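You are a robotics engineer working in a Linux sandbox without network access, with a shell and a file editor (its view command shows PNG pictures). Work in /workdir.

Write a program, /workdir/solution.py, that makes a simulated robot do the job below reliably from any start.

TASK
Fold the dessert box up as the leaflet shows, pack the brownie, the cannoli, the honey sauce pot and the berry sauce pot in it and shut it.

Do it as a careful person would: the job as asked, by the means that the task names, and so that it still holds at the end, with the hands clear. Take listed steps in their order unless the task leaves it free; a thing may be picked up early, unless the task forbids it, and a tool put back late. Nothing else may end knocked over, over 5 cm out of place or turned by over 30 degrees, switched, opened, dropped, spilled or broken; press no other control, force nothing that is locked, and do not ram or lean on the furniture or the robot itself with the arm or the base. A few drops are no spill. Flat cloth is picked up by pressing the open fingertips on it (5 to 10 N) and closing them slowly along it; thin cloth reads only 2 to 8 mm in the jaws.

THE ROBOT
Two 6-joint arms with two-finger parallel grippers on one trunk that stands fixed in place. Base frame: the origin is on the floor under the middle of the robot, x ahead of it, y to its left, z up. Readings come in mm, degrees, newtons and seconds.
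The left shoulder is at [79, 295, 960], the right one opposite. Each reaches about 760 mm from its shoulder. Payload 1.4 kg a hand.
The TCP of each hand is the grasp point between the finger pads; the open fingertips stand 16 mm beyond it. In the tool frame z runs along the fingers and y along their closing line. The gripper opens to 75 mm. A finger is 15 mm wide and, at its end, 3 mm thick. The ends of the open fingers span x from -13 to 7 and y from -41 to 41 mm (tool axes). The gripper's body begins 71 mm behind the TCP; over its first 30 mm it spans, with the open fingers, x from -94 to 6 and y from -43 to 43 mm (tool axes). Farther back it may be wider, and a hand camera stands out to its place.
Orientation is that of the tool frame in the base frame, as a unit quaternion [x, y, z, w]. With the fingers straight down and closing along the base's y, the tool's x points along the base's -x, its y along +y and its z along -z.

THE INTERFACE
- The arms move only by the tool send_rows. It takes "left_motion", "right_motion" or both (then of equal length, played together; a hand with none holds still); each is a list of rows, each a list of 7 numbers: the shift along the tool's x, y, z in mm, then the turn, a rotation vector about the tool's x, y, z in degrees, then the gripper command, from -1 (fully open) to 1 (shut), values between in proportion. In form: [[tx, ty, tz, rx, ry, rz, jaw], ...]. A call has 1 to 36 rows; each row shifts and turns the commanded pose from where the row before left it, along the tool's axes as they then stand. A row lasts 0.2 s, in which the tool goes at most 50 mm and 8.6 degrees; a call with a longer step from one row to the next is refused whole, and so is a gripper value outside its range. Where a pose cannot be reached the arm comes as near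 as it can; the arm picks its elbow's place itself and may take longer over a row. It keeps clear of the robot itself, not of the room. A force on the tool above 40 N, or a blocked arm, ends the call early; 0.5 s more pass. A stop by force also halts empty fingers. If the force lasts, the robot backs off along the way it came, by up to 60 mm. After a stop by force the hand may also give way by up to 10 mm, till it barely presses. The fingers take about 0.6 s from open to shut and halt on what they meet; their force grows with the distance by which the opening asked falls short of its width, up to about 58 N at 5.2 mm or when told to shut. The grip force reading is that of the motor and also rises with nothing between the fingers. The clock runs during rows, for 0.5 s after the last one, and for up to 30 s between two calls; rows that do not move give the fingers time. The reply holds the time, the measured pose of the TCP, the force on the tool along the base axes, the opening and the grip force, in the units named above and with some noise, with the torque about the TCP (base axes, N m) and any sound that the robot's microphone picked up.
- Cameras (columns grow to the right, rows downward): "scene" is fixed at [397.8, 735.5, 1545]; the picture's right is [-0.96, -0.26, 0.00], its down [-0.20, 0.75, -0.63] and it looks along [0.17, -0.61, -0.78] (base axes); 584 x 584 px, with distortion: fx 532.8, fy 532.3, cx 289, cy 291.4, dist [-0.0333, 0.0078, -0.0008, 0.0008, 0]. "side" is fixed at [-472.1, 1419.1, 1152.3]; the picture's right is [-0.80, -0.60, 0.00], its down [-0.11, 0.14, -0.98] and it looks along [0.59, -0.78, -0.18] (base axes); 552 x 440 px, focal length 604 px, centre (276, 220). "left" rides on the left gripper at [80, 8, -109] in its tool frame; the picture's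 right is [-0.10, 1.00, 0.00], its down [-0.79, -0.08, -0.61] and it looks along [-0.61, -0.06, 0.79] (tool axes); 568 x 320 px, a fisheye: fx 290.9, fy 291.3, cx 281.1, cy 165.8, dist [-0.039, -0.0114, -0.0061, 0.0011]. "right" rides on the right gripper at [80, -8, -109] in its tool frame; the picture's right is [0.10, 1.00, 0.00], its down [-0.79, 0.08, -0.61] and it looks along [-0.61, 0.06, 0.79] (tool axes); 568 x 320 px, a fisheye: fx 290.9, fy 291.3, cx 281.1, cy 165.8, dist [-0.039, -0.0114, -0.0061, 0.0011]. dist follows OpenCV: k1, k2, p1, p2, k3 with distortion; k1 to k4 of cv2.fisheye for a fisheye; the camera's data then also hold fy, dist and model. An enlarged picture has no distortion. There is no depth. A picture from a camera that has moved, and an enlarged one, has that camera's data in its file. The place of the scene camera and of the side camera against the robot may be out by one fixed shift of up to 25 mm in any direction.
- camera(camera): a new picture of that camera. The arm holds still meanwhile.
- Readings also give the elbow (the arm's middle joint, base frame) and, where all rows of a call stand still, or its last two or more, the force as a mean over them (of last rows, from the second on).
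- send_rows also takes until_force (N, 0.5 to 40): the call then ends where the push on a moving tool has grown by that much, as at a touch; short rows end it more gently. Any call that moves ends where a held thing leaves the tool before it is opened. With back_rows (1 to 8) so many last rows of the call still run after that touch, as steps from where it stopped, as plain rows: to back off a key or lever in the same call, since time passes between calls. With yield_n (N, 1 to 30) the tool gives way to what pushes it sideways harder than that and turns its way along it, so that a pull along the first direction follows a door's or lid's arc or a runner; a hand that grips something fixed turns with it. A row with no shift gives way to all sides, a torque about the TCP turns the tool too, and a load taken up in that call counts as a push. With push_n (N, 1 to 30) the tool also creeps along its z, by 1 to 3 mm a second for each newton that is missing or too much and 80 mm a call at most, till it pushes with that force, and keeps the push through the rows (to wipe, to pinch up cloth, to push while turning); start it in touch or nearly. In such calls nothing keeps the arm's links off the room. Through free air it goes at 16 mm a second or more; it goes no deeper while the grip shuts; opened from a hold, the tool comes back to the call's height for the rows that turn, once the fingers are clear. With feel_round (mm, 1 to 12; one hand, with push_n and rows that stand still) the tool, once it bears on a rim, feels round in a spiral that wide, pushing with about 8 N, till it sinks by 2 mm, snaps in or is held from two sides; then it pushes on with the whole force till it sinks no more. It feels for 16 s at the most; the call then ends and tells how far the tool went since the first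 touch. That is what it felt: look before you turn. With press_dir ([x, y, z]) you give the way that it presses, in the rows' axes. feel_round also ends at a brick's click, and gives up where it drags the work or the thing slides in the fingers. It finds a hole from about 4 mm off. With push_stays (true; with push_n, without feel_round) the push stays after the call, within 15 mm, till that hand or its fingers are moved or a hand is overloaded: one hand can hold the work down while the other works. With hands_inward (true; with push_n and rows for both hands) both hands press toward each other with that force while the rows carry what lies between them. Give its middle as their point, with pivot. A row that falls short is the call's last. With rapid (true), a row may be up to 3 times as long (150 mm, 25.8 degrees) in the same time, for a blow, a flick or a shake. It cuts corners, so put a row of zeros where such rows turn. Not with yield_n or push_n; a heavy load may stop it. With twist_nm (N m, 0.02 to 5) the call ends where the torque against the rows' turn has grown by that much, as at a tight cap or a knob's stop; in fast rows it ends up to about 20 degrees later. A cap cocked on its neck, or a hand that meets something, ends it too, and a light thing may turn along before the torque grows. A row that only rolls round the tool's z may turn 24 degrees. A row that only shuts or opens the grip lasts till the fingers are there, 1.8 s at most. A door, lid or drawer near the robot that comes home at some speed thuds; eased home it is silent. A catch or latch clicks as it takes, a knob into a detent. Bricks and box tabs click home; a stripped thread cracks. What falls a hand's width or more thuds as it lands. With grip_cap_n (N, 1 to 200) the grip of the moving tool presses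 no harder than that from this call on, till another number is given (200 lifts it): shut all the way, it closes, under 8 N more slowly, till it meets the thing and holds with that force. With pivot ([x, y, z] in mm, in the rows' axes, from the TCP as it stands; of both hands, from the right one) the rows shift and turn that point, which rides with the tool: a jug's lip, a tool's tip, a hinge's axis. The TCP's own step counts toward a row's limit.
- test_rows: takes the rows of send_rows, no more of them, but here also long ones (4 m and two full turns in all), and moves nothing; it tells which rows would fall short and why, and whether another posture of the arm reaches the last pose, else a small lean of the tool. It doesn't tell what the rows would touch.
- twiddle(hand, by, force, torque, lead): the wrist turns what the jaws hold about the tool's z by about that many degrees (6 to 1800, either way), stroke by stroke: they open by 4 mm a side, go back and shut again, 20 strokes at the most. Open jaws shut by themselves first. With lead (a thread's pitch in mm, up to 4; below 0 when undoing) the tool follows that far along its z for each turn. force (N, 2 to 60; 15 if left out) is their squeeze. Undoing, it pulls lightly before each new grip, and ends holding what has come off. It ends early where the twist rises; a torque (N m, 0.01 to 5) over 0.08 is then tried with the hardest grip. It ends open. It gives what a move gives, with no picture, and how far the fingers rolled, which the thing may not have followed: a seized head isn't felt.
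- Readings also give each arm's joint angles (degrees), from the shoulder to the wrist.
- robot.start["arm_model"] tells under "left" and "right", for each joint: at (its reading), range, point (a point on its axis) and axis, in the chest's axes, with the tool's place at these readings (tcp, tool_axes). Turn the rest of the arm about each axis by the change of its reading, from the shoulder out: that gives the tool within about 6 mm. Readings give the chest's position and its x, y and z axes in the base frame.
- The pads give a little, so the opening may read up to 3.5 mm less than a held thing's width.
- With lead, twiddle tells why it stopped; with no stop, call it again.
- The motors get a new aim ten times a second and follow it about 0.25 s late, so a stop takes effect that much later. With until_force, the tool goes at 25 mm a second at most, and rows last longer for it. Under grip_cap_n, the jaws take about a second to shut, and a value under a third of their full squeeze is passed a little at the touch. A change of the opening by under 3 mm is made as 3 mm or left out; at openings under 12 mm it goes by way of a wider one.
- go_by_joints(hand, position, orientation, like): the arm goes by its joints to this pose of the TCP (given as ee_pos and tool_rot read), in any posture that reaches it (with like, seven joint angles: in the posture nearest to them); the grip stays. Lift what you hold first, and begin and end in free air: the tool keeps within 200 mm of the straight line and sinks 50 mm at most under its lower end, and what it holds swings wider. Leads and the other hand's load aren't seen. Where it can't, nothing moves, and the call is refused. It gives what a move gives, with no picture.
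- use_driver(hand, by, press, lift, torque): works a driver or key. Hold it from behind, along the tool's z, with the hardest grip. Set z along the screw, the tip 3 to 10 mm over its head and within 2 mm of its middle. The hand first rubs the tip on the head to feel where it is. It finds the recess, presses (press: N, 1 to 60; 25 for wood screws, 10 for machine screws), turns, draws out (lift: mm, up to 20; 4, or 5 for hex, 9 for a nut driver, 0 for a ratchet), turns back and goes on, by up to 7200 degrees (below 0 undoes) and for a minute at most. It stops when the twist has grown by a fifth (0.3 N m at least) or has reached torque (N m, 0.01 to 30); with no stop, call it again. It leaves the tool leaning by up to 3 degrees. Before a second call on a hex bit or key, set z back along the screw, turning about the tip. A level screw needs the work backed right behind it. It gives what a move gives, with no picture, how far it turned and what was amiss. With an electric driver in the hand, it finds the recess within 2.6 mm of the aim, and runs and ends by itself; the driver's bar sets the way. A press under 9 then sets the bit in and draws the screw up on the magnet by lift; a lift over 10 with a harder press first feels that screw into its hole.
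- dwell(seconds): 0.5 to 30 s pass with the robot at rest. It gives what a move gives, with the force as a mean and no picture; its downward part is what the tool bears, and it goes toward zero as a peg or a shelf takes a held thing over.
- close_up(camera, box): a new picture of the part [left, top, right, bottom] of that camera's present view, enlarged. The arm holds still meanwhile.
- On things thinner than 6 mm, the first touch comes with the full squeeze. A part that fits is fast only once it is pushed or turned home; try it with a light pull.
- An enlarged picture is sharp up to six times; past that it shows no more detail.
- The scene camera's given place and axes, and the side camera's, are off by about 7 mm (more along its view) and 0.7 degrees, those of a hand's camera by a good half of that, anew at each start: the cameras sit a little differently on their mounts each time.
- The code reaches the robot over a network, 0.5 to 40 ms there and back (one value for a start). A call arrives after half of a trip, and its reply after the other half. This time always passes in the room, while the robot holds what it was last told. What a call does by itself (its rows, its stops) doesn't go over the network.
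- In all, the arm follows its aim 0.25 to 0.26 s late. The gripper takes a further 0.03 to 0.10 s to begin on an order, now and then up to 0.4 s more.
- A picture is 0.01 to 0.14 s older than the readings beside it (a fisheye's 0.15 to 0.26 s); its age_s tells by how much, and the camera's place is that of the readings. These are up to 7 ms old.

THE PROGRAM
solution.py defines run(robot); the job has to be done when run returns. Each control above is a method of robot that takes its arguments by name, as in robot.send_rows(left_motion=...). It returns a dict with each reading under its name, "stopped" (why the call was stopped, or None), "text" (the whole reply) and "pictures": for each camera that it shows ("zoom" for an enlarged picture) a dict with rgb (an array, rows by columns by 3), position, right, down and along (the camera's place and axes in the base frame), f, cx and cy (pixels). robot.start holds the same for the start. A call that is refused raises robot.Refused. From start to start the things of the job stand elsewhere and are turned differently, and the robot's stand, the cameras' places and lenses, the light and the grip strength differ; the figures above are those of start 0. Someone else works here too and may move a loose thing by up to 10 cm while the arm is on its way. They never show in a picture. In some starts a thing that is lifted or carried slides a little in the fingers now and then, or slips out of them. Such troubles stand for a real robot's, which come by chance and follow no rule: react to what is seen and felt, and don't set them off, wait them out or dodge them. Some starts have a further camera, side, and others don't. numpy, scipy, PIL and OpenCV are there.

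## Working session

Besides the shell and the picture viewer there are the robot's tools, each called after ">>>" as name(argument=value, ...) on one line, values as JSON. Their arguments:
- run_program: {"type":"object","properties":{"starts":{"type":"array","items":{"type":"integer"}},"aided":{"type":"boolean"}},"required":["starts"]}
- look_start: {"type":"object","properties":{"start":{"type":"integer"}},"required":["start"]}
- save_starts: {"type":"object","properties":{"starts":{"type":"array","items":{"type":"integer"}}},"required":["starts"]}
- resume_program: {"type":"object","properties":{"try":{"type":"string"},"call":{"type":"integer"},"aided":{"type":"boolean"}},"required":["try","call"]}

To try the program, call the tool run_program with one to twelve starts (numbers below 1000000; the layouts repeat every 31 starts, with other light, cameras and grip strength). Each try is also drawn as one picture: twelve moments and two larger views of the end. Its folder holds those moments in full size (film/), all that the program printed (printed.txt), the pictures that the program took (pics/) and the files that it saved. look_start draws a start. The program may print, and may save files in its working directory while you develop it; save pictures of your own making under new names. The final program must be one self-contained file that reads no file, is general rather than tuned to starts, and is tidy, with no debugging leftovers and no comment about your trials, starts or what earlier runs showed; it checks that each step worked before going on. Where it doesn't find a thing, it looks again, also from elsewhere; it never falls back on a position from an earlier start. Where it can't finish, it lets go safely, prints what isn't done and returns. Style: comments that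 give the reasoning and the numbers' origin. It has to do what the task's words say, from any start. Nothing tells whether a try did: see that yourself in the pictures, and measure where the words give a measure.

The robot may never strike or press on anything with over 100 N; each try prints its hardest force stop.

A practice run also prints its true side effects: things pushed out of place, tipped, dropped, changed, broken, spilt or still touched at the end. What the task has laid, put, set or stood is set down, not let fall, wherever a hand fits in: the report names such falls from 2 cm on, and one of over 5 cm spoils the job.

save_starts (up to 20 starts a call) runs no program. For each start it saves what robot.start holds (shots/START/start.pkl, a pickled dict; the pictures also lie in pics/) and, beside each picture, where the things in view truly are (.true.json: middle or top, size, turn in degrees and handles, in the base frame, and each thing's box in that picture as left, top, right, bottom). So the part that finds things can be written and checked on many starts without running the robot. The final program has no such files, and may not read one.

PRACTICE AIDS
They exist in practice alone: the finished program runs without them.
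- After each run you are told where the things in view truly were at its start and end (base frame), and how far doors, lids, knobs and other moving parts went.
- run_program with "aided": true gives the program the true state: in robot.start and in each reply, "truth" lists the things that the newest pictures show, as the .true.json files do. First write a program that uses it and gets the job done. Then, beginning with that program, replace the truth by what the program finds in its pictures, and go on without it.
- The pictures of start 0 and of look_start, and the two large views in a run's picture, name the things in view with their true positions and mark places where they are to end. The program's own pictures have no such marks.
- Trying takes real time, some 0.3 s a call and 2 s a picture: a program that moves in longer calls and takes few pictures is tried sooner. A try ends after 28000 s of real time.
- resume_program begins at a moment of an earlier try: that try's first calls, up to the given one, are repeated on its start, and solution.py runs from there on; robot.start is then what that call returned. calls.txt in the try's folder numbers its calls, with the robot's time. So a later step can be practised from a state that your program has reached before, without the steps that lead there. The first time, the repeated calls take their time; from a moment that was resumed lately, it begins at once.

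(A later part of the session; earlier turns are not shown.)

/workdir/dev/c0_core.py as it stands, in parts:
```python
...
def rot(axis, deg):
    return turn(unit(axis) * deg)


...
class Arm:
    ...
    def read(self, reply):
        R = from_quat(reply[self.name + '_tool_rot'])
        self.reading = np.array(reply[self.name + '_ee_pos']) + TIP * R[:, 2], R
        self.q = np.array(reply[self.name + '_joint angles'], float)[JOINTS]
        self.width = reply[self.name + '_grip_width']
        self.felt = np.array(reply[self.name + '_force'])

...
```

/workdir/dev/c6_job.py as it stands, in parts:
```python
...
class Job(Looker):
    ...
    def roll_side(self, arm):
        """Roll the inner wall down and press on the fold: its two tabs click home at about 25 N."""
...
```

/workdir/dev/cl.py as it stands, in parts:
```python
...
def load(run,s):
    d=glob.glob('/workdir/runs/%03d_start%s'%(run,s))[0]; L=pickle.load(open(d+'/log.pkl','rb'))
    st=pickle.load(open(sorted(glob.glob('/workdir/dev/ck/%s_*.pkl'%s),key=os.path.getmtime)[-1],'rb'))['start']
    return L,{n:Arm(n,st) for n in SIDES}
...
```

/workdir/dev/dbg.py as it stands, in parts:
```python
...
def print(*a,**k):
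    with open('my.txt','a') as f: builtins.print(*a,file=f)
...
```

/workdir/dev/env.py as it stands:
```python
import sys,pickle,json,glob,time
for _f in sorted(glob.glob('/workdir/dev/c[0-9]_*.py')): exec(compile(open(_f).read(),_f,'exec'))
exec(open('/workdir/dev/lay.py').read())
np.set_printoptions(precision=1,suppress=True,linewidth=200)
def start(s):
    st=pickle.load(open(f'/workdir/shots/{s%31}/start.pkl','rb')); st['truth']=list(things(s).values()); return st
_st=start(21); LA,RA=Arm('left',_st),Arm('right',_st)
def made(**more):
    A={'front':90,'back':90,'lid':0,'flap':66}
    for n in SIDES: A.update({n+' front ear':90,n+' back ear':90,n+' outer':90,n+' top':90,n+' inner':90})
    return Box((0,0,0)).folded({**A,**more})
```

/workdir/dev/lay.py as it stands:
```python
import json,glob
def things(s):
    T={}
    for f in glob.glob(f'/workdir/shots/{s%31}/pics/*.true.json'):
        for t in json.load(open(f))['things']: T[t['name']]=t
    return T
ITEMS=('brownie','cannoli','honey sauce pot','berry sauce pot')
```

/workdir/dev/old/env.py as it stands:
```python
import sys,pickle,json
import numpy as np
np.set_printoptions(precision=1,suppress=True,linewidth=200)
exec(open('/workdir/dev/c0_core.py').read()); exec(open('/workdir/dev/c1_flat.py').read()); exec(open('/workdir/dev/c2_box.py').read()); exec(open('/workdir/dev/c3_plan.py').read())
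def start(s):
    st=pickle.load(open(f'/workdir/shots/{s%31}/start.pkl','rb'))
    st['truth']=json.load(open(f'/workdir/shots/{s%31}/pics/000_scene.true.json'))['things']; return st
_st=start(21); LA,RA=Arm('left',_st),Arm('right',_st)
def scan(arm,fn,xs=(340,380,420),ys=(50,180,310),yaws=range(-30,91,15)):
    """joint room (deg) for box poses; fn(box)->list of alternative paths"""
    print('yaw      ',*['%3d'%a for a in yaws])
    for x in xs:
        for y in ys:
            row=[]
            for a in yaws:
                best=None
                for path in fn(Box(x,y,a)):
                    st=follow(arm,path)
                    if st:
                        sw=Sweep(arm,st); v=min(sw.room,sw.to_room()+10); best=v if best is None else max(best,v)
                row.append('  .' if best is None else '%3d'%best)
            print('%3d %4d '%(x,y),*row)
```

```bash
cd /workdir && cat dev/lg.py; python3 dev/lg.py 73 83 210 231 r
```

```text
"""lg.py run start first last [l|r|lr] [finger dir e.g. -x]: per-call log in the true box frame"""
exec(open('/workdir/dev/env.py').read())
d=glob.glob('/workdir/runs/%03d_start%s'%(int(sys.argv[1]),sys.argv[2]))[0]; L=pickle.load(open(d+'/log.pkl','rb')); a,b=int(sys.argv[3]),int(sys.argv[4]); hands=sys.argv[5] if len(sys.argv)>5 else 'lr'
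fin={'-x':-X,'x':X,'y':Y,'-y':-Y}.get(sys.argv[6]) if len(sys.argv)>6 else None
SHORT={'front':'F','back':'B','lid':'lid','flap':'tk'}
for n in SIDES: SHORT.update({n+' '+v:n[0]+k for k,v in dict(fe='front ear',be='back ear',O='outer',T='top',I='inner',w='wing').items()})
T=L[-1].get('T')
if T is None: T=np.array([float(v) for v in re.search(r'T \[(.*?)\]',open(d+'/printed.txt').read())[1].split()])
st=start(int(sys.argv[2])); sp=glob.glob('/workdir/dev/ck/%s_*.pkl'%sys.argv[2]); st=pickle.load(open(sp[0],'rb'))['start'] if sp else st
A={n:Arm(n,st) for n in SIDES}; prev={}; pb=None; I=lambda v:'('+','.join('%d'%round(x) for x in v)+')'
for e in L:
    if e['n']<a-1 or e['n']>b: continue
    t=e['box']; box=Box((*(rot(Z,T[2])@(np.array([*t[:2],TABLE])-MIDDLE)+MIDDLE)[:2]+T[:2],t[3]+T[2])); out='%d %.0f %s:%d '%(e['n'],e['t'],*e['where'][0])
    for n,arm in A.items():
        if n[0] not in hands: continue
        arm.goal,arm.force,arm.gap,arm.errors=e['arms'][n]; arm.read(e['r']); g=arm.true(arm.goal)
        out+='%s%s e%s/%d f%s F%s w%.0f '%(n[0].upper(),I(box.tip(arm,fin)),I((arm.pose()[0]-g[0])@box.R),np.linalg.norm(rotvec(arm.pose()[1]@g[1].T)),I(arm.force[:3]@box.R),I(arm.felt@box.R),arm.width)
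    cur='box%s%s'%(I(box.place),' t%s'%t[4] if t[4] else '')
    if cur!=pb: out+=cur
    pb=cur; out+=''.join(' %s=%.0f'%(SHORT[k],v) for k,v in e['angles'].items() if abs(v-prev.get(k,v))>1.5)
    for k,v in e['angles'].items():
        if abs(v-prev.get(k,1e9))>1.5: prev[k]=v
    if e['n']>=a: print(out)
210 402 roll_side:2062 R(29,-104,13) e(-4,-1,-2)/1 f(0,1,3) F(7,7,-2) w8 box(414,136,6) rT=64 rI=116 rbe=90
211 404 roll_side:2072 R(34,-101,18) e(-3,5,3)/4 f(9,-1,-24) F(-7,-2,21) w9  rT=68 rI=112
212 406 roll_side:2075 R(36,-98,20) e(0,7,4)/2 f(10,-1,-25) F(-7,-2,21) w16 box(415,136,6) rT=73 rI=100
213 408 roll_side:2077 R(36,-98,20) e(0,7,4)/2 f(10,-1,-25) F(-8,-2,22) w16 
214 409 roll_side:2075 R(36,-98,20) e(0,8,5)/2 f(11,-1,-27) F(-5,0,23) w16 
215 411 roll_side:2077 R(36,-98,20) e(0,8,5)/2 f(11,-1,-27) F(-5,0,24) w16 
216 412 roll_side:2075 R(36,-98,21) e(0,8,6)/2 f(11,-1,-29) F(-6,2,25) w16 
217 414 roll_side:2077 R(36,-98,21) e(0,8,5)/2 f(11,-1,-29) F(-6,2,25) w16 
218 415 roll_side:2075 R(36,-98,21) e(0,8,5)/2 f(11,-1,-29) F(-7,0,26) w16 
219 417 roll_side:2077 R(36,-98,21) e(0,8,5)/2 f(11,-1,-29) F(-7,0,25) w15  rI=102
220 420 roll_side:2079 R(-25,-104,85) e(2,-1,-2)/0 f(0,0,0) F(5,4,-2) w34  rO=88 rT=65 rI=76
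223 425 travel:1134 R(-63,-174,190) e(-1,-1,-5)/0 f(0,0,0) F(-6,-3,-3) w75  rT=60 rI=71
227 429 travel:1134 R(-132,-87,192) e(1,-3,-4)/0 f(0,0,0) F(-4,-5,-3) w75  rT=56
231 431 mark:2389 R(-132,-87,192) e(1,-3,-4)/0 f(0,0,0) F(-4,-5,-1) w75  rI=69
```

```bash
cd /workdir && python3 dev/lg.py 73 83 204 211 r; echo; python3 dev/lg.py 73 81 209 218 r; echo;  python3 dev/lg.py 73 88 206 224 r; echo; python3 dev/lg.py 73 65 220 229 r; python3 dev/lg.py 73 65 248 259 r; echo; python3 dev/lg.py 73 68 249 260 r; echo;  python3 dev/lg.py 73 71 232 243 r
```

```text
205 392 travel:1134 R(11,-200,107) e(-1,-1,-4)/0 f(0,0,0) F(1,0,3) w75 box(411,134,6)
206 393 roll_side:2058 R(11,-190,76) e(-1,-1,-4)/0 f(0,0,0) F(2,-2,3) w75 
207 395 roll_side:2059 R(6,-95,60) e(-6,-5,-10)/1 f(0,1,-2) F(-5,-5,3) w75  rO=87 rT=73 rI=6
208 396 roll_side:2059 R(7,-84,56) e(0,-2,-1)/1 f(0,0,-2) F(-6,-6,5) w70 box(412,134,6) rO=89 rT=77 rI=16
209 400 roll_side:2060 R(24,-94,13) e(-11,-4,-2)/3 f(0,4,-1) F(-3,-6,7) w32 box(412,135,6) rT=69 B=86 rI=91
210 402 roll_side:2062 R(29,-104,13) e(-4,-1,-2)/1 f(0,1,3) F(7,7,-2) w8 box(414,136,6) rO=90 rT=64 rI=116 rbe=90
211 404 roll_side:2072 R(34,-101,18) e(-3,5,3)/4 f(9,-1,-24) F(-7,-2,21) w9  rT=68 rI=112

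209 389 travel:1134 R(13,-199,108) e(-1,-1,-2)/0 f(0,0,0) F(5,4,-2) w75  rO=46
210 390 roll_side:2058 R(13,-191,78) e(0,-3,-2)/0 f(0,0,0) F(1,0,3) w75 
211 392 roll_side:2059 R(11,-94,64) e(-1,-4,-5)/1 f(0,1,-2) F(-4,-6,2) w75  rO=83 rT=72 rI=8
212 394 roll_side:2059 R(8,-86,58) e(0,-4,1)/0 f(0,0,-2) F(-4,-8,5) w70  rO=89 rT=75 rI=17
213 398 roll_side:2060 R(17,-92,32) e(-13,2,16)/2 f(0,4,-1) F(0,0,0) w33 box(437,215,-4) rT=69 rI=83
214 400 roll_side:2060 R(24,-92,20) e(-6,2,5)/0 f(0,4,-1) F(1,5,1) w31  rI=91
215 402 roll_side:2062 R(27,-102,18) e(-2,4,3)/0 f(0,1,3) F(4,9,-2) w8 box(437,216,-4) rT=63 rI=117 rbe=90
216 404 roll_side:2072 R(29,-97,22) e(-4,8,7)/1 f(9,-1,-24) F(-10,-7,26) w11  rT=81 rI=99
217 407 roll_side:2079 R(-32,-103,80) e(-2,-3,-8)/1 f(0,0,0) F(4,8,-1) w34  rT=83 rI=96

207 440 travel:1134 R(13,-201,109) e(-1,-2,-2)/0 f(0,0,0) F(1,-1,3) w75 box(409,172,5)
208 442 roll_side:2058 R(12,-191,79) e(-2,-2,-1)/0 f(0,0,0) F(1,-1,4) w75  rbe=91
209 444 roll_side:2059 R(8,-96,61) e(-4,-6,-8)/1 f(0,1,-2) F(-5,-5,3) w75  rO=76 rT=77 rI=10
210 445 roll_side:2059 R(3,-87,55) e(-4,-3,-2)/1 f(0,0,-2) F(-6,-5,4) w70 box(410,172,5) rO=84 rT=82 rI=14
211 449 roll_side:2060 R(21,-95,21) e(-11,-3,6)/2 f(0,4,-1) F(-1,-1,1) w32 box(413,174,6) rO=90 rT=69 rI=88
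212 451 roll_side:2060 R(22,-93,17) e(-7,-1,2)/1 f(0,4,-1) F(-4,-5,7) w32 box(416,174,6)
213 453 roll_side:2062 R(25,-104,17) e(-2,0,2)/0 f(0,1,3) F(3,4,-2) w8 box(417,175,6) rT=63 rI=117
214 456 roll_side:2072 R(25,-101,14) e(-6,4,-2)/1 f(9,-1,-24) F(-12,-5,28) w10  rT=69 rI=111
215 457 roll_side:2075 R(28,-100,18) e(-3,5,2)/0 f(10,-1,-25) F(-12,-2,28) w14  rI=109 rbe=90
216 459 roll_side:2077 R(28,-101,17) e(-3,5,2)/0 f(10,-1,-25) F(-12,-2,28) w12 
217 460 roll_side:2075 R(28,-98,19) e(-3,7,3)/0 f(11,-1,-27) F(-11,1,28) w15 
218 462 roll_side:2077 R(29,-101,18) e(-2,5,2)/0 f(11,-1,-27) F(-11,-2,29) w12 
219 464 roll_side:2075 R(29,-98,20) e(-2,8,4)/0 f(11,-1,-29) F(-11,0,28) w15 
220 466 roll_side:2077 R(29,-101,19) e(-2,5,4)/0 f(11,-1,-29) F(-13,-5,30) w11  rI=111
221 467 roll_side:2075 R(29,-99,19) e(-2,7,3)/0 f(11,-1,-29) F(-12,-1,28) w14  rI=109
222 469 roll_side:2077 R(29,-102,17) e(-2,4,2)/0 f(11,-1,-29) F(-13,-3,27) w11  rT=72 rfe=90
223 472 roll_side:2079 R(-34,-103,82) e(-1,-2,-5)/0 f(0,0,0) F(4,4,-3) w34 box(418,174,6) rT=88 rI=91

221 417 travel:1134 R(10,-202,107) e(-2,-3,-4)/1 f(0,0,0) F(0,-2,4) w75 box(409,132,5)
222 418 roll_side:2058 R(13,-192,77) e(0,-3,-2)/0 f(0,0,0) F(1,-1,3) w75 
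223 420 roll_side:2059 R(8,-96,61) e(-5,-6,-9)/1 f(0,1,-2) F(-5,-4,3) w75  rO=87 rT=72 rI=8
224 422 roll_side:2059 R(8,-83,57) e(-1,0,1)/1 f(0,0,-2) F(-5,-7,6) w70  rO=89 rT=76 rI=17
225 425 roll_side:2060 R(23,-92,16) e(-12,-2,1)/2 f(0,4,-1) F(-5,-6,10) w33 box(411,133,5) rT=67 rI=92 rbe=94
226 427 roll_side:2062 R(26,-105,14) e(-6,-2,-1)/1 f(0,1,3) F(3,3,-3) w8 box(412,134,6) rT=64 rI=116 rbe=90
227 430 roll_side:2072 R(31,-101,22) e(-5,6,7)/4 f(9,-1,-24) F(-8,-3,24) w9  rT=68 rI=112
228 431 roll_side:2075 R(34,-98,24) e(-2,9,8)/3 f(10,-1,-25) F(-7,0,23) w16  rT=73 rI=100
229 433 roll_side:2077 R(34,-98,24) e(-2,9,8)/3 f(10,-1,-25) F(-6,0,24) w16 
248 459 travel:1134 R(1,-200,107) e(-3,0,-4)/1 f(0,0,0) F(1,1,3) w74 
249 460 roll_side:2058 R(3,-192,77) e(-1,-2,-3)/0 f(0,0,0) F(1,-1,3) w74  rT=54
250 463 roll_side:2059 R(-17,-83,70) e(2,-2,7)/0 f(0,7,0) F(-1,-11,7) w67  rT=47 rI=78
251 464 roll_side:2059 R(-11,-78,60) e(4,-1,1)/0 f(1,9,-2) F(-5,-15,4) w64  rT=43 rI=82
252 467 roll_side:2060 R(3,-88,17) e(-34,2,2)/6 f(0,4,-1) F(0,-1,0) w44 box(413,134,5) rO=90 rT=50 rI=96
253 470 roll_side:2060 R(11,-96,11) e(-21,-3,-5)/4 f(0,4,-1) F(0,0,1) w31 box(417,136,6) rfe=91 rT=59 rI=102 rbe=92
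254 471 roll_side:2060 R(13,-94,11) e(-17,-2,-4)/3 f(0,4,-1) F(-10,-8,8) w31 box(419,136,6)
255 473 roll_side:2062 R(13,-105,12) e(-13,0,-3)/2 f(0,1,3) F(3,5,-1) w8 box(420,137,7) rfe=90 rT=62 rI=117 rbe=90
256 476 roll_side:2072 R(18,-104,16) e(-12,3,0)/4 f(9,-1,-24) F(-16,-7,34) w11  rT=71 rI=109
257 478 roll_side:2075 R(21,-105,18) e(-9,2,3)/2 f(10,-1,-25) F(-16,-3,34) w15  rI=107
258 484 roll_side:2077 R(21,-105,16) e(-9,3,0)/2 f(10,-1,-25) F(-15,-2,32) w12  rT=94 rI=86
259 487 roll_side:2079 R(-32,-103,85) e(1,0,-3)/0 f(0,0,0) F(5,4,-2) w34 

250 469 travel:1134 R(10,-201,110) e(-1,-2,-1)/0 f(0,0,0) F(0,-1,4) w75 box(413,135,6)
251 470 roll_side:2058 R(11,-191,78) e(0,-2,-2)/0 f(0,0,0) F(0,-1,3) w75 
252 472 roll_side:2059 R(5,-96,59) e(-6,-6,-10)/1 f(0,1,-2) F(-6,-5,3) w75  rO=80 rT=57 rI=31
253 474 roll_side:2059 R(4,-84,53) e(-4,-1,-4)/1 f(0,0,-2) F(-6,-5,4) w70  rO=90 rT=62 rI=34
254 477 roll_side:2060 R(23,-91,14) e(-13,0,-1)/2 f(0,4,-1) F(-2,-3,7) w33 box(414,136,6) rfe=94 rT=63 rI=94
255 479 roll_side:2062 R(28,-104,13) e(-6,-2,-2)/1 f(0,1,3) F(3,4,-2) w9 box(415,137,6) rfe=90 rI=117 rbe=90
256 482 roll_side:2072 R(30,-99,17) e(-8,7,2)/4 f(9,-1,-24) F(-6,-1,20) w9  rT=66 rI=114
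257 483 roll_side:2075 R(33,-99,18) e(-5,8,3)/3 f(10,-1,-25) F(-8,-2,22) w16  rT=71 rI=104
258 490 roll_side:2077 R(33,-99,18) e(-5,7,3)/3 f(10,-1,-25) F(-8,-1,22) w15 
259 491 roll_side:2075 R(33,-98,19) e(-5,8,3)/3 f(11,-1,-27) F(-9,-2,24) w15 
260 498 roll_side:2077 R(33,-98,19) e(-5,8,3)/3 f(11,-1,-27) F(-9,-1,24) w14  rI=106

233 457 travel:1134 R(11,-203,108) e(0,-3,-3)/0 f(0,0,0) F(-7,-1,1) w75 box(426,139,12)
234 458 roll_side:2058 R(11,-192,78) e(1,-2,-2)/0 f(0,0,0) F(1,-1,3) w75 
235 460 roll_side:2059 R(6,-92,62) e(-5,-1,-8)/1 f(0,1,-2) F(-6,-3,3) w75  rI=7 rO=85 rT=68
236 462 roll_side:2059 R(4,-88,54) e(-3,-4,-3)/1 f(0,-1,-2) F(0,-1,0) w70  rI=15 rO=88 rT=78
237 466 roll_side:2060 R(23,-91,12) e(-12,0,-3)/2 f(0,4,-1) F(-4,-5,6) w34 box(427,140,12) rI=88 rT=69
238 468 roll_side:2062 R(25,-105,10) e(-6,0,-5)/1 f(0,1,3) F(3,2,-4) w8 box(428,142,13) rI=113 rO=90 rT=67
239 470 roll_side:2072 R(29,-102,17) e(-6,6,1)/4 f(9,-1,-24) F(-6,0,20) w9  rI=112 rT=68
240 471 roll_side:2075 R(31,-99,17) e(-4,8,2)/3 f(10,-1,-25) F(-7,-1,21) w16  rI=100 rT=73
241 478 roll_side:2077 R(31,-99,17) e(-4,8,2)/3 f(10,-1,-25) F(-8,-1,22) w16 
242 479 roll_side:2075 R(31,-99,18) e(-3,9,3)/3 f(11,-1,-27) F(-8,0,24) w16 
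243 486 roll_side:2077 R(32,-100,18) e(-3,8,3)/3 f(11,-1,-27) F(-9,0,25) w15  rI=102
```

```bash
cd /workdir; cat dev/c1_box.py
```

```text
# ---------------------------------------------------------------- the box

# Box frame: origin on the table under the middle of the floor, x towards the lid, y to the left.
# All measures of the blank are taken from enlarged pictures of it.

def mirrored(half):
    return half + [(x, -y) for x, y in half[::-1]]


# Each panel: its parent, a point of its crease, the way it lies from there, its outline when flat.
PANELS = {'floor': (None, None, None, mirrored([(-64, 103), (64, 103)])),
          'front': ('floor', (-64, 0), -X, mirrored([(-129.5, 100), (-64, 100)])),
          'back': ('floor', (64, 0), X, mirrored([(64, 100), (128, 100)])),
          'lid': ('back', (128, 0), X, mirrored([(128, 92.5), (254, 92.5)])),
          'flap': ('lid', (254, 0), X, mirrored([(254, 88), (292, 88), (308, 81.3), (314.8, 65.3)]))}
for name, s in SIDES.items():
    ear = [(68, 100), (70.3, 160.8), (112.4, 160.8), (126.5, 135.6), (127.7, 100)]
    for key, parent, crease, outline in (
            ('front ear', 'front', 100, [(-x, y) for x, y in ear]), ('back ear', 'back', 100, ear),
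            ('outer', 'floor', 103, [(-66, 103), (-66, 168), (66, 168), (66, 103)]),
            ('top', name + ' outer', 168, [(-62, 168), (-62, 175), (62, 175), (62, 168)]),
            ('inner', name + ' top', 175, [(-61.4, 175), (-59.4, 239.4), (59.4, 239.4), (61.4, 175)]),
            ('wing', 'lid', 92, [(133, 92), (139.6, 111.9), (151.5, 125.7), (185.1, 148), (226.7, 148), (249, 92)])):
        PANELS[name + ' ' + key] = parent, (0, s * crease), s * Y, [(x, s * y) for x, y in outline]
UPPER = ['lid', 'flap', 'left wing', 'right wing']


def edge_points(line, step):
    """Evenly spread points along a line of corners, and the direction to the left of it at each."""
    points, normals = [], []
    for a, b in zip(np.array(line[:-1], float), np.array(line[1:], float)):
        n, t = max(1, int(np.linalg.norm(b - a) / step)), unit(b - a)
        points += [(*a + (b - a) * (i + 0.5) / n, CARD / 2) for i in range(n)]
        normals += [(-t[1], t[0], 0)] * n
    return np.array(points), np.array(normals)


EDGES = {name: edge_points(outline + outline[:1], 10) for name, (*_, outline) in PANELS.items()}


class Box:
    """The box: its place on the table and the angle of each crease (0 flat, 90 folded)."""

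    def __init__(self, place, angles=None):
        self.place = np.array(place, float)     # x, y, yaw
        self.p, self.R = np.array([*place[:2], TABLE]), rot(Z, place[2])
        self.angles = dict(angles or dict.fromkeys(PANELS, 0.0))
        self.frames = {'floor': (self.R, self.p)}

    def __call__(self, points):
        return np.asarray(points, float) @ self.R.T + self.p

    def local(self, points):
        return (np.asarray(points, float) - self.p) @ self.R

    def at(self, place):
        return Box(place, self.angles)

    def folded(self, angles):
        return Box(self.place, {**self.angles, **angles})

    def frame(self, name):
        """Turn and shift that take a point of the flat blank to its place on this panel."""
        if name not in self.frames:
            parent, crease, outward, _ = PANELS[name]
            R, t = self.frame(parent)
            crease, fold = np.array([*crease, CARD / 2]), rot(cross(outward, Z), self.angles[name])
            self.frames[name] = R @ fold, t + R @ (crease - fold @ crease)
        return self.frames[name]

    def outline(self):
        """The corners of all panels and points between them."""
        return np.vstack([self.on(name, EDGES[name][0]) for name in PANELS])

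    def on(self, name, point):
        R, t = self.frame(name)
        return np.asarray(point, float) @ R.T + t

    def pose(self, point, R, gap, finger=None, force=(0, 0, 0), jaw=None):
        """A step of a path, from the box frame: the point is that of the fingertip that lies
        towards `finger` (else the middle), which presses with `force`."""
        point, force = np.asarray(point, float), np.asarray(force, float)
        offset = np.zeros(3) if finger is None else R[:, 1] * np.sign(R[:, 1] @ finger) * gap / 2
        return (self(point - offset), self.R @ R, gap if jaw is None else jaw,
                np.r_[self.R @ force, self.R @ cross(offset, force)])

    def tip(self, arm, finger=None):
        """Where that fingertip is read to be, in the box frame."""
        p, R = arm.pose()
        side = 0 if finger is None else np.sign(R[:, 1] @ self.R @ finger)
        return self.local(p + side * R[:, 1] * arm.width / 2)

    def distance(self, points, names):
        """Distance of each point from the nearest of these panels."""
        best = np.full(len(points), np.inf)
        for name in names:
            R, t = self.frame(name)
            flat, a = (points - t) @ R, np.array(PANELS[name][3], float)
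            edge, to = np.roll(a, -1, 0) - a, flat[:, None, :2] - a
            along = np.clip((to * edge).sum(2) / (edge * edge).sum(1), 0, 1)
            beside = np.linalg.norm(to - along[..., None] * edge, axis=2).min(1)
            side = edge[:, 0] * to[..., 1] - edge[:, 1] * to[..., 0]
            beside[(side >= 0).all(1) | (side <= 0).all(1)] = 0
            best = np.minimum(best, np.hypot(beside, flat[:, 2] - CARD / 2) - CARD / 2)
        return best
```

```bash
cd /workdir && cat > dev/rolls.py <<'E'
exec(open('/workdir/dev/env.py').read())
I=lambda v:'('+','.join('%d'%round(x) for x in v)+')'
for d in sorted(glob.glob('/workdir/runs/0%s_start*'%sys.argv[1])):
    L=pickle.load(open(d+'/log.pkl','rb')); txt=open(d+'/my.txt').read(); clicks={int(n):t.count('click') for n,t in re.findall(r'!! (\d+) roll_side(.*)',txt) if 'click' in t}
    rows=[];cur=None
    for e in L:
        if e['where'][0][0]!='roll_side': cur=None; continue
        for n in ('left','right'):
            f=e['arms'][n][1]
            if np.linalg.norm(f[:3])>23:
                if cur is None: cur=[d[-2:],n[0],I(e['believed']),'B%.0f'%e['angles']['back']]; rows.append(cur)
                R=rot(Z,e['believed'][2])
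                cur.append('%d:F%s w%.1f g%.0f T%.0f/%.0f%s'%(np.linalg.norm(f[:3]),I(np.array(e['r'][n+'_force'])@R),e['r'][n+'_grip_width'],e['r'][n+'_grasp_force'],e['angles'][n+' top'],e['angles'][n+' top']+e['angles'][n+' inner'],' CLICK'*clicks.get(e['n'],0)))
    for r in rows[:4]: print(*r[:4],' | '.join(r[4:7]+r[7:][-1:]))
E
python3 dev/rolls.py 71; python3 dev/rolls.py 73
```

```text
33 r (418,152,-1) B85 26:F(-13,-5,28) w9.9 g8 T68/180 | 27:F(-10,0,29) w17.0 g6 T73/173 | 27:F(-9,0,28) w17.0 g6 T73/173 | 31:F(-10,-1,30) w16.2 g13 T72/173
33 r (422,153,1) B85 26:F(-12,-5,29) w10.2 g10 T70/180 | 27:F(-11,0,29) w14.6 g1 T70/179 | 27:F(-11,-2,30) w12.2 g10 T69/179 | 31:F(-12,-4,28) w9.9 g27 T81/180 CLICK CLICK
33 l (486,93,41) B90 26:F(-8,3,29) w11.5 g9 T94/180 CLICK CLICK
35 r (396,171,5) B88 26:F(-11,-2,28) w10.2 g7 T80/180 CLICK CLICK
35 l (488,156,41) B89 26:F(-10,4,29) w11.1 g12 T94/180 CLICK CLICK
41 r (486,15,-1) B83 26:F(-10,-4,29) w9.4 g12 T70/180 | 27:F(-11,-1,28) w14.0 g2 T71/179 | 27:F(-10,-1,28) w9.8 g7 T92/180 CLICK CLICK
41 l (499,5,1) B89 26:F(-12,0,30) w10.1 g7 T90/180 CLICK CLICK
42 r (420,208,-6) B89 26:F(-12,-7,24) w10.8 g12 T69/180 | 27:F(-9,-3,25) w13.8 g0 T70/179 | 27:F(-10,-7,25) w10.9 g27 T69/180 | 28:F(-8,0,23) w13.8 g0 T90/180 CLICK CLICK
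42 l (413,80,7) B89 26:F(-14,4,34) w11.4 g9 T92/180 CLICK CLICK
63 r (436,112,11) B85 26:F(-14,-4,30) w9.6 g12 T70/180 | 27:F(-13,-1,30) w14.6 g0 T71/179 | 27:F(-13,-3,29) w9.9 g19 T92/180 CLICK CLICK
63 l (442,115,13) B88 26:F(-13,4,33) w11.5 g9 T93/180 CLICK CLICK
65 r (410,132,5) B87 26:F(-8,-3,24) w9.4 g10 T68/180 | 27:F(-7,0,23) w16.2 g11 T73/173 | 27:F(-6,0,24) w16.1 g11 T73/173 | 31:F(-10,-1,29) w15.3 g15 T72/174
65 r (413,133,6) B87 26:F(-16,-7,34) w10.7 g11 T71/180 | 27:F(-16,-3,34) w15.3 g1 T72/179 | 27:F(-15,-2,32) w12.2 g5 T94/180 CLICK CLICK
65 l (423,137,10) B90 26:F(-4,1,5) w9.8 g7 T92/180 CLICK CLICK
68 r (414,135,5) B85 26:F(-6,-2,20) w9.3 g11 T66/180 | 27:F(-8,-2,22) w15.7 g8 T71/175 | 27:F(-8,-1,22) w15.4 g6 T70/175 | 31:F(-9,-1,25) w9.3 g14 T70/180
68 r (416,135,6) B85 26:F(-12,-5,30) w9.6 g11 T68/180 | 27:F(-12,-3,31) w16.6 g10 T73/173 | 27:F(-12,-2,29) w16.3 g8 T72/173 | 31:F(-12,-3,30) w15.0 g17 T71/174
68 r (402,130,-1) B85 26:F(-3,1,18) w0.0 g36 T45/127 | 27:F(-1,2,18) w13.4 g0 T46/127 | 27:F(-4,-1,19) w0.0 g33 T45/127 | 31:F(-2,3,18) w0.0 g29 T45/129
71 r (426,137,12) B83 26:F(-6,0,20) w9.2 g10 T68/180 | 27:F(-7,-1,21) w16.3 g11 T73/173 | 27:F(-8,-1,22) w15.6 g9 T72/173 | 31:F(-10,-2,27) w14.6 g14 T71/174
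71 r (428,139,12) B83 26:F(-7,0,22) w9.2 g10 T67/180 | 27:F(-9,-1,22) w15.6 g6 T72/173 | 27:F(-9,-1,23) w15.6 g6 T72/173 | 31:F(-11,-3,27) w15.0 g14 T72/174
71 r (409,167,16) B84 26:F(-5,-1,18) w0.0 g40 T49/128 | 27:F(-3,1,16) w13.9 g0 T48/126 | 27:F(-2,1,16) w0.0 g18 T49/127 | 31:F(-3,2,15) w0.0 g16 T46/120
71 r (386,140,11) B84 26:F(-2,2,18) w0.0 g42 T43/122 | 27:F(-1,3,18) w13.9 g0 T40/122 | 27:F(-2,1,20) w0.0 g12 T22/121 | 31:F(-1,2,20) w0.0 g42 T22/122
74 r (422,217,-3) B88 26:F(-9,-2,25) w11.2 g11 T81/180 CLICK CLICK
74 l (413,95,6) B89 26:F(-11,4,34) w11.0 g12 T92/180 CLICK CLICK
76 r (421,211,-6) B89 26:F(-9,-6,27) w10.4 g8 T80/180 CLICK CLICK
76 l (418,88,7) B90 26:F(-13,4,36) w11.8 g9 T92/180 CLICK CLICK
79 r (427,135,-2) B81 26:F(-5,0,18) w0.0 g43 T-0/-0 | 27:F(-2,0,18) w13.5 g0 T-0/-0 | 27:F(-4,2,18) w0.0 g28 T-0/-0 | 31:F(-3,2,20) w0.0 g29 T0/0
79 r (416,112,-1) B85 26:F(-13,-8,33) w10.6 g11 T70/180 | 27:F(-12,-1,33) w14.9 g2 T72/179 | 27:F(-12,-1,33) w11.2 g12 T94/180 CLICK CLICK
79 l (427,123,2) B88 26:F(-12,3,38) w11.9 g11 T92/180 CLICK CLICK
81 r (433,212,-6) B89 26:F(-10,-7,26) w10.6 g10 T81/180 CLICK CLICK
81 l (410,84,6) B89 26:F(-14,6,34) w11.0 g11 T92/180 CLICK CLICK
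83 r (412,134,5) B85 26:F(-7,-2,21) w9.3 g10 T68/180 | 27:F(-7,-2,21) w16.1 g10 T73/173 | 27:F(-8,-2,22) w16.1 g9 T73/173 | 31:F(-7,0,25) w15.2 g15 T72/174
83 r (415,135,5) B85 26:F(-9,-4,24) w9.3 g10 T68/180 | 27:F(-12,-3,24) w16.1 g10 T73/173 | 27:F(-11,-4,25) w16.1 g10 T73/173 | 31:F(-11,-3,28) w15.5 g14 T72/174
83 r (385,110,-1) B88 26:F(-5,2,20) w0.0 g43 T73/168 | 27:F(-3,5,20) w13.0 g0 T74/172 | 27:F(-4,6,18) w0.0 g38 T77/157 | 31:F(-5,6,21) w0.0 g27 T78/154
83 r (396,143,-3) B87 26:F(-3,-1,18) w0.0 g43 T50/129 | 27:F(-1,4,18) w13.6 g0 T49/128 | 27:F(-1,3,17) w0.0 g31 T49/129 | 31:F(-3,2,17) w0.0 g35 T49/127
85 r (430,214,-5) B89 26:F(-10,-5,25) w10.9 g8 T80/180 CLICK CLICK
85 l (413,87,6) B89 26:F(-12,3,34) w11.4 g10 T93/180 CLICK CLICK
88 r (410,172,5) B84 26:F(-12,-5,28) w10.1 g9 T69/180 | 27:F(-12,-2,28) w14.3 g1 T70/179 | 27:F(-12,-2,28) w11.9 g10 T69/179 | 31:F(-13,-4,27) w10.8 g14 T72/180
88 l (422,176,8) B88 26:F(-3,-1,6) w10.1 g1 T92/180 CLICK CLICK
```

```bash
cd /workdir && cat dev/c0_core.py
```

```text
"""Fold the dessert box, pack it and shut it.

Lengths are in mm, angles in degrees and forces in N. The arms are soft and their readings some
degrees off, so they are first calibrated against the flat blank, and forces are made by aiming
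beyond the goal. The box is too light to stay put: one hand holds it while the other folds, and
it is slid to wherever both reach best. After each fold, a model of the box is fitted to the
pictures, and a fold that has not taken is made again.
"""
import re
from collections import namedtuple
from functools import partial
from itertools import product

import cv2
import numpy as np
from scipy.ndimage import map_coordinates
from scipy.optimize import least_squares
from scipy.sparse.csgraph import dijkstra
from scipy.spatial.distance import cdist

X, Y, Z = np.eye(3)
SIDES = {'left': 1, 'right': -1}
TABLE = 740.0      # height of the table top; the hands are calibrated against what lies on it
CARD = 2.8         # thickness of the board


class Failed(Exception):
    """A step could not be brought to its end."""


# ---------------------------------------------------------------- geometry

def unit(v):
    v = np.asarray(v, float)
    return v / np.linalg.norm(v)


def cross(a, b):
    a, b = np.asarray(a, float), np.asarray(b, float)
    return a[..., [1, 2, 0]] * b[..., [2, 0, 1]] - a[..., [2, 0, 1]] * b[..., [1, 2, 0]]


def turn(w):
    """Rotation matrix of a rotation vector in degrees."""
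    return cv2.Rodrigues(np.radians(np.asarray(w, float)))[0]


def rot(axis, deg):
    return turn(unit(axis) * deg)


def rotvec(R):
    """Rotation vector in degrees of a rotation matrix."""
    v = np.array([R[2, 1] - R[1, 2], R[0, 2] - R[2, 0], R[1, 0] - R[0, 1]]) / 2
    s, c = np.sqrt(v @ v), (np.trace(R) - 1) / 2
    if s < 1e-6:
        return np.degrees(v if c > 0 else cv2.Rodrigues(R)[0].ravel())
    return np.degrees(v * np.arctan2(s, c) / s)


def from_quat(q):
    x, y, z, w = unit(q)
    return np.array([[1 - 2 * (y * y + z * z), 2 * (x * y - z * w), 2 * (x * z + y * w)],
                     [2 * (x * y + z * w), 1 - 2 * (x * x + z * z), 2 * (y * z - x * w)],
                     [2 * (x * z - y * w), 2 * (y * z + x * w), 1 - 2 * (x * x + y * y)]])


def axes(z, x):
    """Tool orientation with the fingers along z and their straight edge towards x."""
    z, x = unit(z), np.asarray(x, float)
    x = unit(x - z * (x @ z))
    return np.column_stack([x, cross(z, x), z])


def sin(deg):
    return np.sin(np.radians(deg))


def cos(deg):
    return np.cos(np.radians(deg))


def azimuth(v):
    return np.degrees(np.arctan2(v[1], v[0]))


DOWN = axes(-Z, -X)


def leaning(towards, tilt, roll=0):
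    """Tool orientation whose fingers point down and by `tilt` to this azimuth; unrolled, the
    camera is on the side that the fingers point away from."""
    return rot(Z, towards) @ rot(Y, -tilt) @ rot(Z, roll) @ DOWN


def astride(out, tilt, side, along=0):
    """Tool orientation whose jaws close in the upright plane through `out`. The fingers point
    down, by `tilt` against `out` and by `along` out of that plane; `side` is that of the camera."""
    axis = cross(Z, out)
    return rot(axis, tilt) @ rot(out, along) @ axes(-Z, side * axis)


# ---------------------------------------------------------------- arms

JOINTS = [0, 1, 3, 4, 5, 6]     # the readings list seven joints, of which the third is fixed
TIP = 16.0                      # the fingertips stand this far beyond the TCP
# A joint rests short of its aim by friction / stiffness (degrees); the aim leads it by as much.
SLACK = np.array([0.3, 1.6, 0.95, 1.2, 0.95, 1.0])
# Stiffness of the joints (N m / rad), from how far they give under a known push.
STIFF = np.array([80, 80, 80, 10, 10, 10.0])
MOST_LEAD = 135, 17.5   # mm, degrees; from 150 and 20 on, the robot takes the arm for blocked
NO_FORCE = np.zeros(6)
FLEX = 0.1      # the links give by this share more, which the motors' readings do not show
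# Unknown errors of an arm and their likely size: six joint zeros (degrees), shift (mm) and turn
# of the whole arm against the table, shift and turn of the camera on its mount.
ERRORS = np.array([2, 2, 2, 3, 3, 3, 15, 15, 10, .7, .7, 2, 3, 3, 3, .4, .4, .4])
MIDDLE = np.array([400, 100, TABLE])    # the point that this turn is about


class Arm:
    """Kinematics of one arm. Poses are those of the point midway between the fingertips."""

    def __init__(self, name, start):
        self.name, self.side = name, SIDES[name]
        model = start['arm_model'][name]
        chest, origin = np.array(start['chest axes']).T, np.array(start['chest position'])
        self.at = np.array(model['at'])[JOINTS]
        self.limits = np.array(model['range'])[JOINTS]
        self.points = np.array(model['point'])[JOINTS] @ chest.T + origin
        self.axes = np.array([unit(chest @ a) for a in np.array(model['axis'])[JOINTS]])
        tool = chest @ np.array(model['tool_axes']).T
        self.R0 = axes(tool[:, 2], tool[:, 0])
        self.p0 = chest @ model['tcp'] + origin + TIP * self.R0[:, 2]
        self.errors = np.zeros(len(ERRORS))
        self.read(start)
        camera, (p, R) = View(start['pictures'][name]), self.reading
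        self.mount = R.T @ (camera.p - p), R.T @ camera.R
        self.aim = self.reading         # the commanded pose, which the rows shift and turn
        self.goal = self.q.copy()       # where the joints are meant to be
        self.way = np.zeros(6)          # the way each joint last went
        self.trim = np.zeros(6)         # what the readings have shown to be missing in the aim
        self.force = np.zeros(6)
        self.gap = self.width
        self.lost = False               # whether the robot has changed the commanded pose
        self.load = np.zeros((0, 4))    # balls that fill what the hand carries

    def read(self, reply):
        R = from_quat(reply[self.name + '_tool_rot'])
        self.reading = np.array(reply[self.name + '_ee_pos']) + TIP * R[:, 2], R
        self.q = np.array(reply[self.name + '_joint angles'], float)[JOINTS]
        self.width = reply[self.name + '_grip_width']
        self.felt = np.array(reply[self.name + '_force'])

    def chain(self, q):
        """Pose as the robot reckons it, with each joint's place and axis."""
        R, t = np.eye(3), np.zeros(3)
        P, A = np.zeros((6, 3)), np.zeros((6, 3))
        for i in range(6):
            P[i], A[i] = R @ self.points[i] + t, R @ self.axes[i]
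            R = R @ turn(self.axes[i] * (q[i] - self.at[i]))
            t = P[i] - R @ self.points[i]
        return R @ self.p0 + t, R @ self.R0, P, A

    def true(self, q, errors=None):
        """The same with the calibrated errors put in."""
        e = self.errors if errors is None else errors
        p, R, P, A = self.chain(q + e[:6])
        W = turn(e[9:12])
        shift = MIDDLE + e[6:9] - W @ MIDDLE
        return W @ p + shift, W @ R, P @ W.T + shift, A @ W.T

    def pose(self):
        return self.true(self.q - FLEX * self.lead(self.q, self.force))[:2]

    def missing(self):
        """The further force that would bring the fingertips from where they are to their goal."""
        p, _, P, A = self.true(self.goal)
        J = cross(A, p - P).T
        return np.linalg.solve(J / (1000 * STIFF) @ J.T + 0.3 * np.eye(3), p - self.pose()[0])

    def solve(self, p, R, q, errors=None):
        """Joint readings that put the fingertips at (p, R), or None if out of range."""
        q = np.array(q, float)
        for _ in range(25):
            p0, R0, P, A = self.true(q, errors)
            miss = np.r_[p - p0, 200 * np.radians(rotvec(R @ R0.T))]
            if np.abs(miss).max() < 0.05:
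                return q
            J = np.vstack([cross(A, p0 - P).T, 200 * A.T])
            step = np.degrees(np.linalg.solve(J.T @ J + 25 * np.eye(6), J.T @ miss))
            q = np.clip(q + step * min(1, 25 / np.abs(step).max()), *self.limits.T)
        return None

    def room(self, q):
        """Degrees left to the nearest joint limit; the stretched elbow counts as one."""
        return min((q - self.limits[:, 0]).min(), (self.limits[:, 1] - q).min(), q[2] - 22)

    def lead(self, q, force):
        """How far the aim must lie beyond the joints for the fingertips to exert this force (N) and
        moment (N mm)."""
        p, _, P, A = self.true(q)
        return np.degrees((cross(A, p - P) @ force[:3] + A @ force[3:]) / 1000 / STIFF)

    def trace(self, path, speed):
        """Joint goals, one for each row, through the poses (p, R[, gap[, force]]) of a path."""
        q, gap, force = self.goal, self.gap, self.force
        p, R = self.true(q)[:2]
        steps = []
        for pose in path:
            p1, R1 = np.asarray(pose[0], float), pose[1]
            gap1 = gap if len(pose) < 3 or pose[2] is None else pose[2]
            force1 = np.r_[pose[3] if len(pose) > 3 else [], np.zeros(6)][:6]
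            w = rotvec(R1 @ R.T)
            n = int(np.ceil(max(np.linalg.norm(p1 - p) / (0.2 * speed), np.linalg.norm(w) / min(7, speed / 12),
                                np.linalg.norm((force1 - force)[:3]) / 5, 1e-6)))
            for t in np.arange(1, n + 1) / n:
                q = self.solve(p + t * (p1 - p), turn(t * w) @ R, q)
                if q is None:
                    raise Failed('the %s arm does not reach %s' % (self.name, np.round(p1)))
                steps.append((q, gap1, force + t * (force1 - force)))
            p, R, gap, force = p1, R1, gap1, force1
        return self.eased(steps)

    def eased(self, steps):
        """A joint that is stopped short coasts on through its friction; so a long last step comes in three."""
        (q0, _, force0), (q, gap, force) = ([(self.goal, None, self.force)] + steps)[-2:]
        shares = (0.55, 0.85, 1) if np.abs(q - q0)[:3].max() > 1.2 else (1,)
        return steps[:-1] + [(q0 + t * (q - q0), gap, force0 + t * (force - force0)) for t in shares]

    def rows(self, steps):
        """Rows that lead the joints to these goals against their friction."""
        rows = []
        for q, gap, force in steps:
            change = q - self.goal
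            way = np.where(np.abs(change) > 0.08, np.sign(change), self.way)
            self.trim[way != self.way] = 0
            self.goal, self.way, self.gap, self.force = q, way, gap, force
            lead, (p, R) = (1 + FLEX) * self.lead(q, force), self.chain(q)[:2]
            for share in np.arange(1, 0, -0.03):
                aim = q + way * SLACK + self.trim + share * lead
                p1, R1 = self.chain(np.clip(aim, self.limits[:, 0] + 2, self.limits[:, 1] - 2))[:2]
                if np.linalg.norm(p1 - p) < MOST_LEAD[0] and np.linalg.norm(rotvec(R1 @ R.T)) < MOST_LEAD[1]:
                    break
            p, R = self.aim
            shift, w = (p1 - TIP * R1[:, 2]) - (p - TIP * R[:, 2]), rotvec(R.T @ R1)
            n = int(np.ceil(max(np.linalg.norm(shift) / 49, np.linalg.norm(w) / 8.5, 1e-6)))
            for i in range(n):
                rows.append([float(v) for v in (*(R @ turn(w * i / n)).T @ shift / n, *w / n,
                                                np.clip(1 - gap / 37.5, -1, 1))])
            self.aim = p1, R1
        return rows


class Rig:
    """The robot: moves the arms along paths and takes pictures."""

    def __init__(self, robot):
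        self.robot = robot
        self.left, self.right = Arm('left', robot.start), Arm('right', robot.start)
        self.arms = (self.left, self.right)
        self.reply = robot.start
        self.clicks = 0

    def other(self, arm):
        return self.right if arm is self.left else self.left

    def send(self, steps, persist=False, **options):
        """Play steps (joint goals, gap, force) for the arms given. With `persist`, go on after the
        jolt of card that snaps through, which the robot feels as a blow."""
        count = max(map(len, steps.values()))
        steps = {arm: s + s[-1:] * (count - len(s)) for arm, s in steps.items()}
        done = resumed = 0
        while done < count:
            rows, index = {arm: [] for arm in steps}, []
            while done + len(set(index)) < count and len(index) < 32:
                i = done + len(set(index))
                new = {arm: arm.rows([s[i]]) for arm, s in steps.items()}
                most = max(map(len, new.values()))
                for arm, r in new.items():
                    rows[arm] += r + [[0.0] * 6 + r[-1][6:]] * (most - len(r))
                index += [i] * most
            before = {arm: arm.reading for arm in self.arms}
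            self.reply = self.robot.send_rows(**{a.name + '_motion': r for a, r in rows.items()}, **options)
            text, stopped = self.reply['text'], self.reply['stopped']
            self.clicks += text.count('click')
            for arm in self.arms:
                arm.read(self.reply)
            done = index[-1] + 1
            short = [arm for arm in rows if arm.name + ' hand out of reach' in text]
            if not stopped and not short:
                continue
            meant = {arm: (arm.goal, arm.gap, arm.force) for arm in self.arms}
            for arm in self.arms if stopped else short:     # the measured pose has become the commanded one
                arm.aim, arm.goal, arm.lost = arm.reading if arm in rows else before[arm], arm.q.copy(), True
                arm.way, arm.trim, arm.force = np.zeros(6), np.zeros(6), np.zeros(6)
            row = re.search(r'row (\d+).*(left the tool|blocked%s)' % ('|passed its limit' if persist else ''), stopped or '')
            if not row or resumed > 3 or any(len(arm.load) for arm in rows):
                raise Failed(stopped or 'out of reach')
            # Card that slides out of the jaws is no fault, nor is a soft arm that lags. Go on from
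            # that row; the stop has let both hands go slack, so build their forces up anew.
            done = min(index[min(int(row[1]), len(index)) - 1], count - 1)
            steps = {**{arm: [m] * count for arm, m in meant.items() if m[2].any()}, **steps}
            n = int(max(np.linalg.norm(s[done][2][:3]) for s in steps.values()) / 4) + 1
            steps = {arm: [(*s[done][:2], s[done][2] * (i + 1) / n) for i in range(n)] + s[done + 1:]
                     for arm, s in steps.items()}
            count, done, resumed = n + count - done - 1, 0, resumed + 1

    def regain(self, arm):
        """Command the pose that the hand has, so that the commanded pose is known again."""
        reply, name = self.reply, arm.name
        try:
            self.reply = self.robot.go_by_joints(hand=name, position=reply[name + '_ee_pos'],
                                                 orientation=reply[name + '_tool_rot'],
                                                 like=reply[name + '_joint angles'])
        except self.robot.Refused:
            return
        arm.aim, arm.goal, arm.way, arm.lost = arm.reading, arm.q.copy(), np.zeros(6), False
        arm.read(self.reply)

    def move(self, paths, speed=200, wait=0, **options):
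        """Play a path for each of the arms given; wait adds rows at rest."""
        steps = {arm: arm.trace(path, speed) for arm, path in paths.items()}
        self.send({arm: s + s[-1:] * wait for arm, s in steps.items()}, **options)

    def dwell(self, seconds):
        self.reply = self.robot.dwell(seconds=seconds)
        for arm in self.arms:
            arm.read(self.reply)

    def push(self, arm, paths, speed=100, most=26):
        """Play paths against a spring: each makes up for the force that the last one lacked."""
        extra = np.zeros(6)
        for path in paths:
            path = [(p, R, gap, force + extra) for p, R, gap, force in path]
            path = [(p, R, gap, force * min(1, most / (np.linalg.norm(force[:3]) + 1e-6))) for p, R, gap, force in path]
            self.move({arm: path}, speed)
            extra[:3] += 0.7 * arm.missing()

    def swing(self, arm, goals, gap=None, wait=0):
        """Go through these joint readings in straight lines in joint space."""
        line = [arm.goal]
        for q in goals:
            n = 1
            while True:     # as few rows as keep each within the robot's limits
                leg = [line[-1] + (q - line[-1]) * t for t in np.arange(n + 1) / n]
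                poses = [arm.chain(v)[:2] for v in leg]
                worst = max(max(np.linalg.norm(b[0] - a[0]) / 45, np.linalg.norm(rotvec(b[1] @ a[1].T)) / 8)
                            for a, b in zip(poses, poses[1:]))
                if worst <= 1:
                    break
                n = max(n + 1, int(n * worst))
            line += leg[1:]
        steps = arm.eased([(v, arm.gap if gap is None else gap, NO_FORCE) for v in line[1:]])
        self.send({arm: steps + steps[-1:] * wait})

    def settle(self, arm, within=2):
        """Work the joints that rest off their goal closer to it. Only for a hand in free air."""
        for _ in range(3):
            if np.linalg.norm(arm.true(arm.goal)[0] - arm.pose()[0]) < within:
                return
            miss = arm.goal - arm.q
            way = np.where(np.abs(miss) > 0.15, np.sign(miss), arm.way)
            arm.trim = np.clip(np.where(way == arm.way, arm.trim + 0.8 * miss, 0), -1.5, 1.5)
            arm.way = way
            self.send({arm: [(arm.goal, arm.gap, arm.force)]})

    def let_go(self, arm, gap, back=70):
        """Open the jaws, creeping back meanwhile so that they come off the card, and draw away."""
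        p, R = arm.true(arm.goal)[:2]
        for far in (back, 0.7 * back, 0.4 * back, 4):       # as far as the arm can
            try:
                steps = arm.trace([(p - d * R[:, 2], R, gap) for d in (1, 2, 3, 4, far)], 150)
            except Failed:
                continue
            return self.send({arm: steps})
        raise Failed('the %s hand cannot draw back' % arm.name)

    def look(self, arm):
        """A picture from this hand's camera, with what is needed to place it."""
        return hand_view(arm, self.robot.camera(camera=arm.name)['pictures'][arm.name])


# ---------------------------------------------------------------- cameras

class View:
    """A picture with the place of its camera; the columns of R are right, down and along."""

    def __init__(self, picture):
        self.rgb = picture['rgb']
        self.p = np.array(picture['position'], float)
        self.R = np.column_stack([picture[k] for k in ('right', 'down', 'along')]).astype(float)
        self.f = np.array([picture['f'], picture.get('fy', picture['f'])])
        self.centre = np.array([picture['cx'], picture['cy']])
        self.dist = picture.get('dist')
        self.fisheye = picture.get('model') == 'fisheye'
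        self.smooth = cv2.GaussianBlur(self.rgb.astype(np.float32), (0, 0), 0.7)

    def project(self, points, place=None):
        p, R = place or (self.p, self.R)
        x, y, z = np.moveaxis((points - p) @ R, -1, 0)
        k = self.dist
        if self.fisheye:
            r = np.hypot(x, y) + 1e-9
            t = np.arctan2(r, z)
            t2 = np.minimum(t, 1.3) ** 2
            s = t * (1 + t2 * (k[0] + t2 * (k[1] + t2 * (k[2] + t2 * k[3])))) / r
            a, b = x * s, y * s
        else:
            z = np.maximum(z, 1e-3)
            a, b = x / z, y / z
            if k is not None:
                r2 = np.minimum(a * a + b * b, 1.5)
                g = 1 + r2 * (k[0] + r2 * (k[1] + r2 * k[4]))
                a, b = (a * g + 2 * k[2] * a * b + k[3] * (r2 + 2 * a * a),
                        b * g + k[2] * (r2 + 2 * b * b) + 2 * k[3] * a * b)
        return np.stack([a, b], -1) * self.f + self.centre

    def inside(self, pixels, margin=3):
        size = np.array(self.rgb.shape[1::-1])
        return ((pixels > margin) & (pixels < size - 1 - margin)).all(-1)

    def colours(self, pixels):
        return np.stack([map_coordinates(self.smooth[..., k], [pixels[..., 1], pixels[..., 0]], order=1)
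                         for k in range(3)], -1)


def hand_view(arm, picture):
    view = View(picture)
    R = view.R @ arm.mount[1].T      # the camera's given place tells where the hand was read to be
    view.name, view.arm = arm.name, arm
    view.q = arm.solve(view.p - R @ arm.mount[0], R, arm.q, np.zeros(len(ERRORS)))
    if view.q is None:
        view.q = arm.q.copy()
    view.p, view.R = camera_place(view, arm.errors)
    return view


def camera_place(view, errors):
    p, R = view.arm.true(view.q, errors)[:2]
    return p + R @ (view.arm.mount[0] + errors[12:15]), R @ turn(errors[15:18]) @ view.arm.mount[1]


# ---------------------------------------------------------------- clearance

def hand_balls(gap, side):
    """Balls (x, y, z, radius) that fill the hand, from the fingertips, in tool axes."""
    balls = []
    for s in (-1, 1):
        y = gap / 2
        balls += [(x, s * (y + dy), z, r) for x, dy, z, r in (
            (4, 2, -2, 2.5), (-3, 2, -2, 2.5), (3, 3, -14, 4), (-14, 3, -14, 4), (1, 5, -30, 6), (-13, 5, -30, 6),
            (-27, 5, -30, 6), (-1, 9, -47, 8), (-21, 9, -47, 8), (-41, 9, -47, 8),
            (-5, 14, -67, 12), (-31, 14, -67, 12), (-57, 14, -69, 12), (-84, 14, -74, 10))]
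        balls += [(x, s * 30, -93, 15) for x in (-8, -44, -80)]
    balls += [(-8, 0, -93, 15), (-88, 0, -103, 20), (-44, 0, -120, 31), (-44, 0, -155, 31),
              (10, 4 * side, -148, 7), (35, 5 * side, -146, 7), (60, 6 * side, -143, 7), (90, 8 * side, -138, 21)]
    return np.array(balls, float)


def arm_balls(arm, q, gap):
    """Centres and radii of balls that fill the hand and the arm. The forearm is cranked at the elbow."""
    p, R, P, A = arm.true(q)
    hand = np.vstack([hand_balls(gap, arm.side), arm.load])
    wrist = P[4] + A[4] * ((P[5] - P[4]) @ A[4])     # where the last two axes meet
    crank = P[2] + 62 * unit(cross(P[3] - P[2], A[2]))
    link = [(wrist, 33), (wrist + 1.2 * (P[4] - wrist), 33), (P[3] + 12 * A[3], 35), (P[3] - 12 * A[3], 35)]
    link += [(P[3] + t * (crank - P[3]), 30 + 10 * t) for t in (0.17, 0.34, 0.51, 0.68, 0.85)] + [((P[2] + crank) / 2, 55)]
    link += [(P[2] + t * (P[1] - P[2]), 38) for t in (0.1, 0.3, 0.5, 0.7)]
    return (np.vstack([hand[:, :3] @ R.T + p, [c for c, _ in link]]), np.r_[hand[:, 3], [r for _, r in link]])
```

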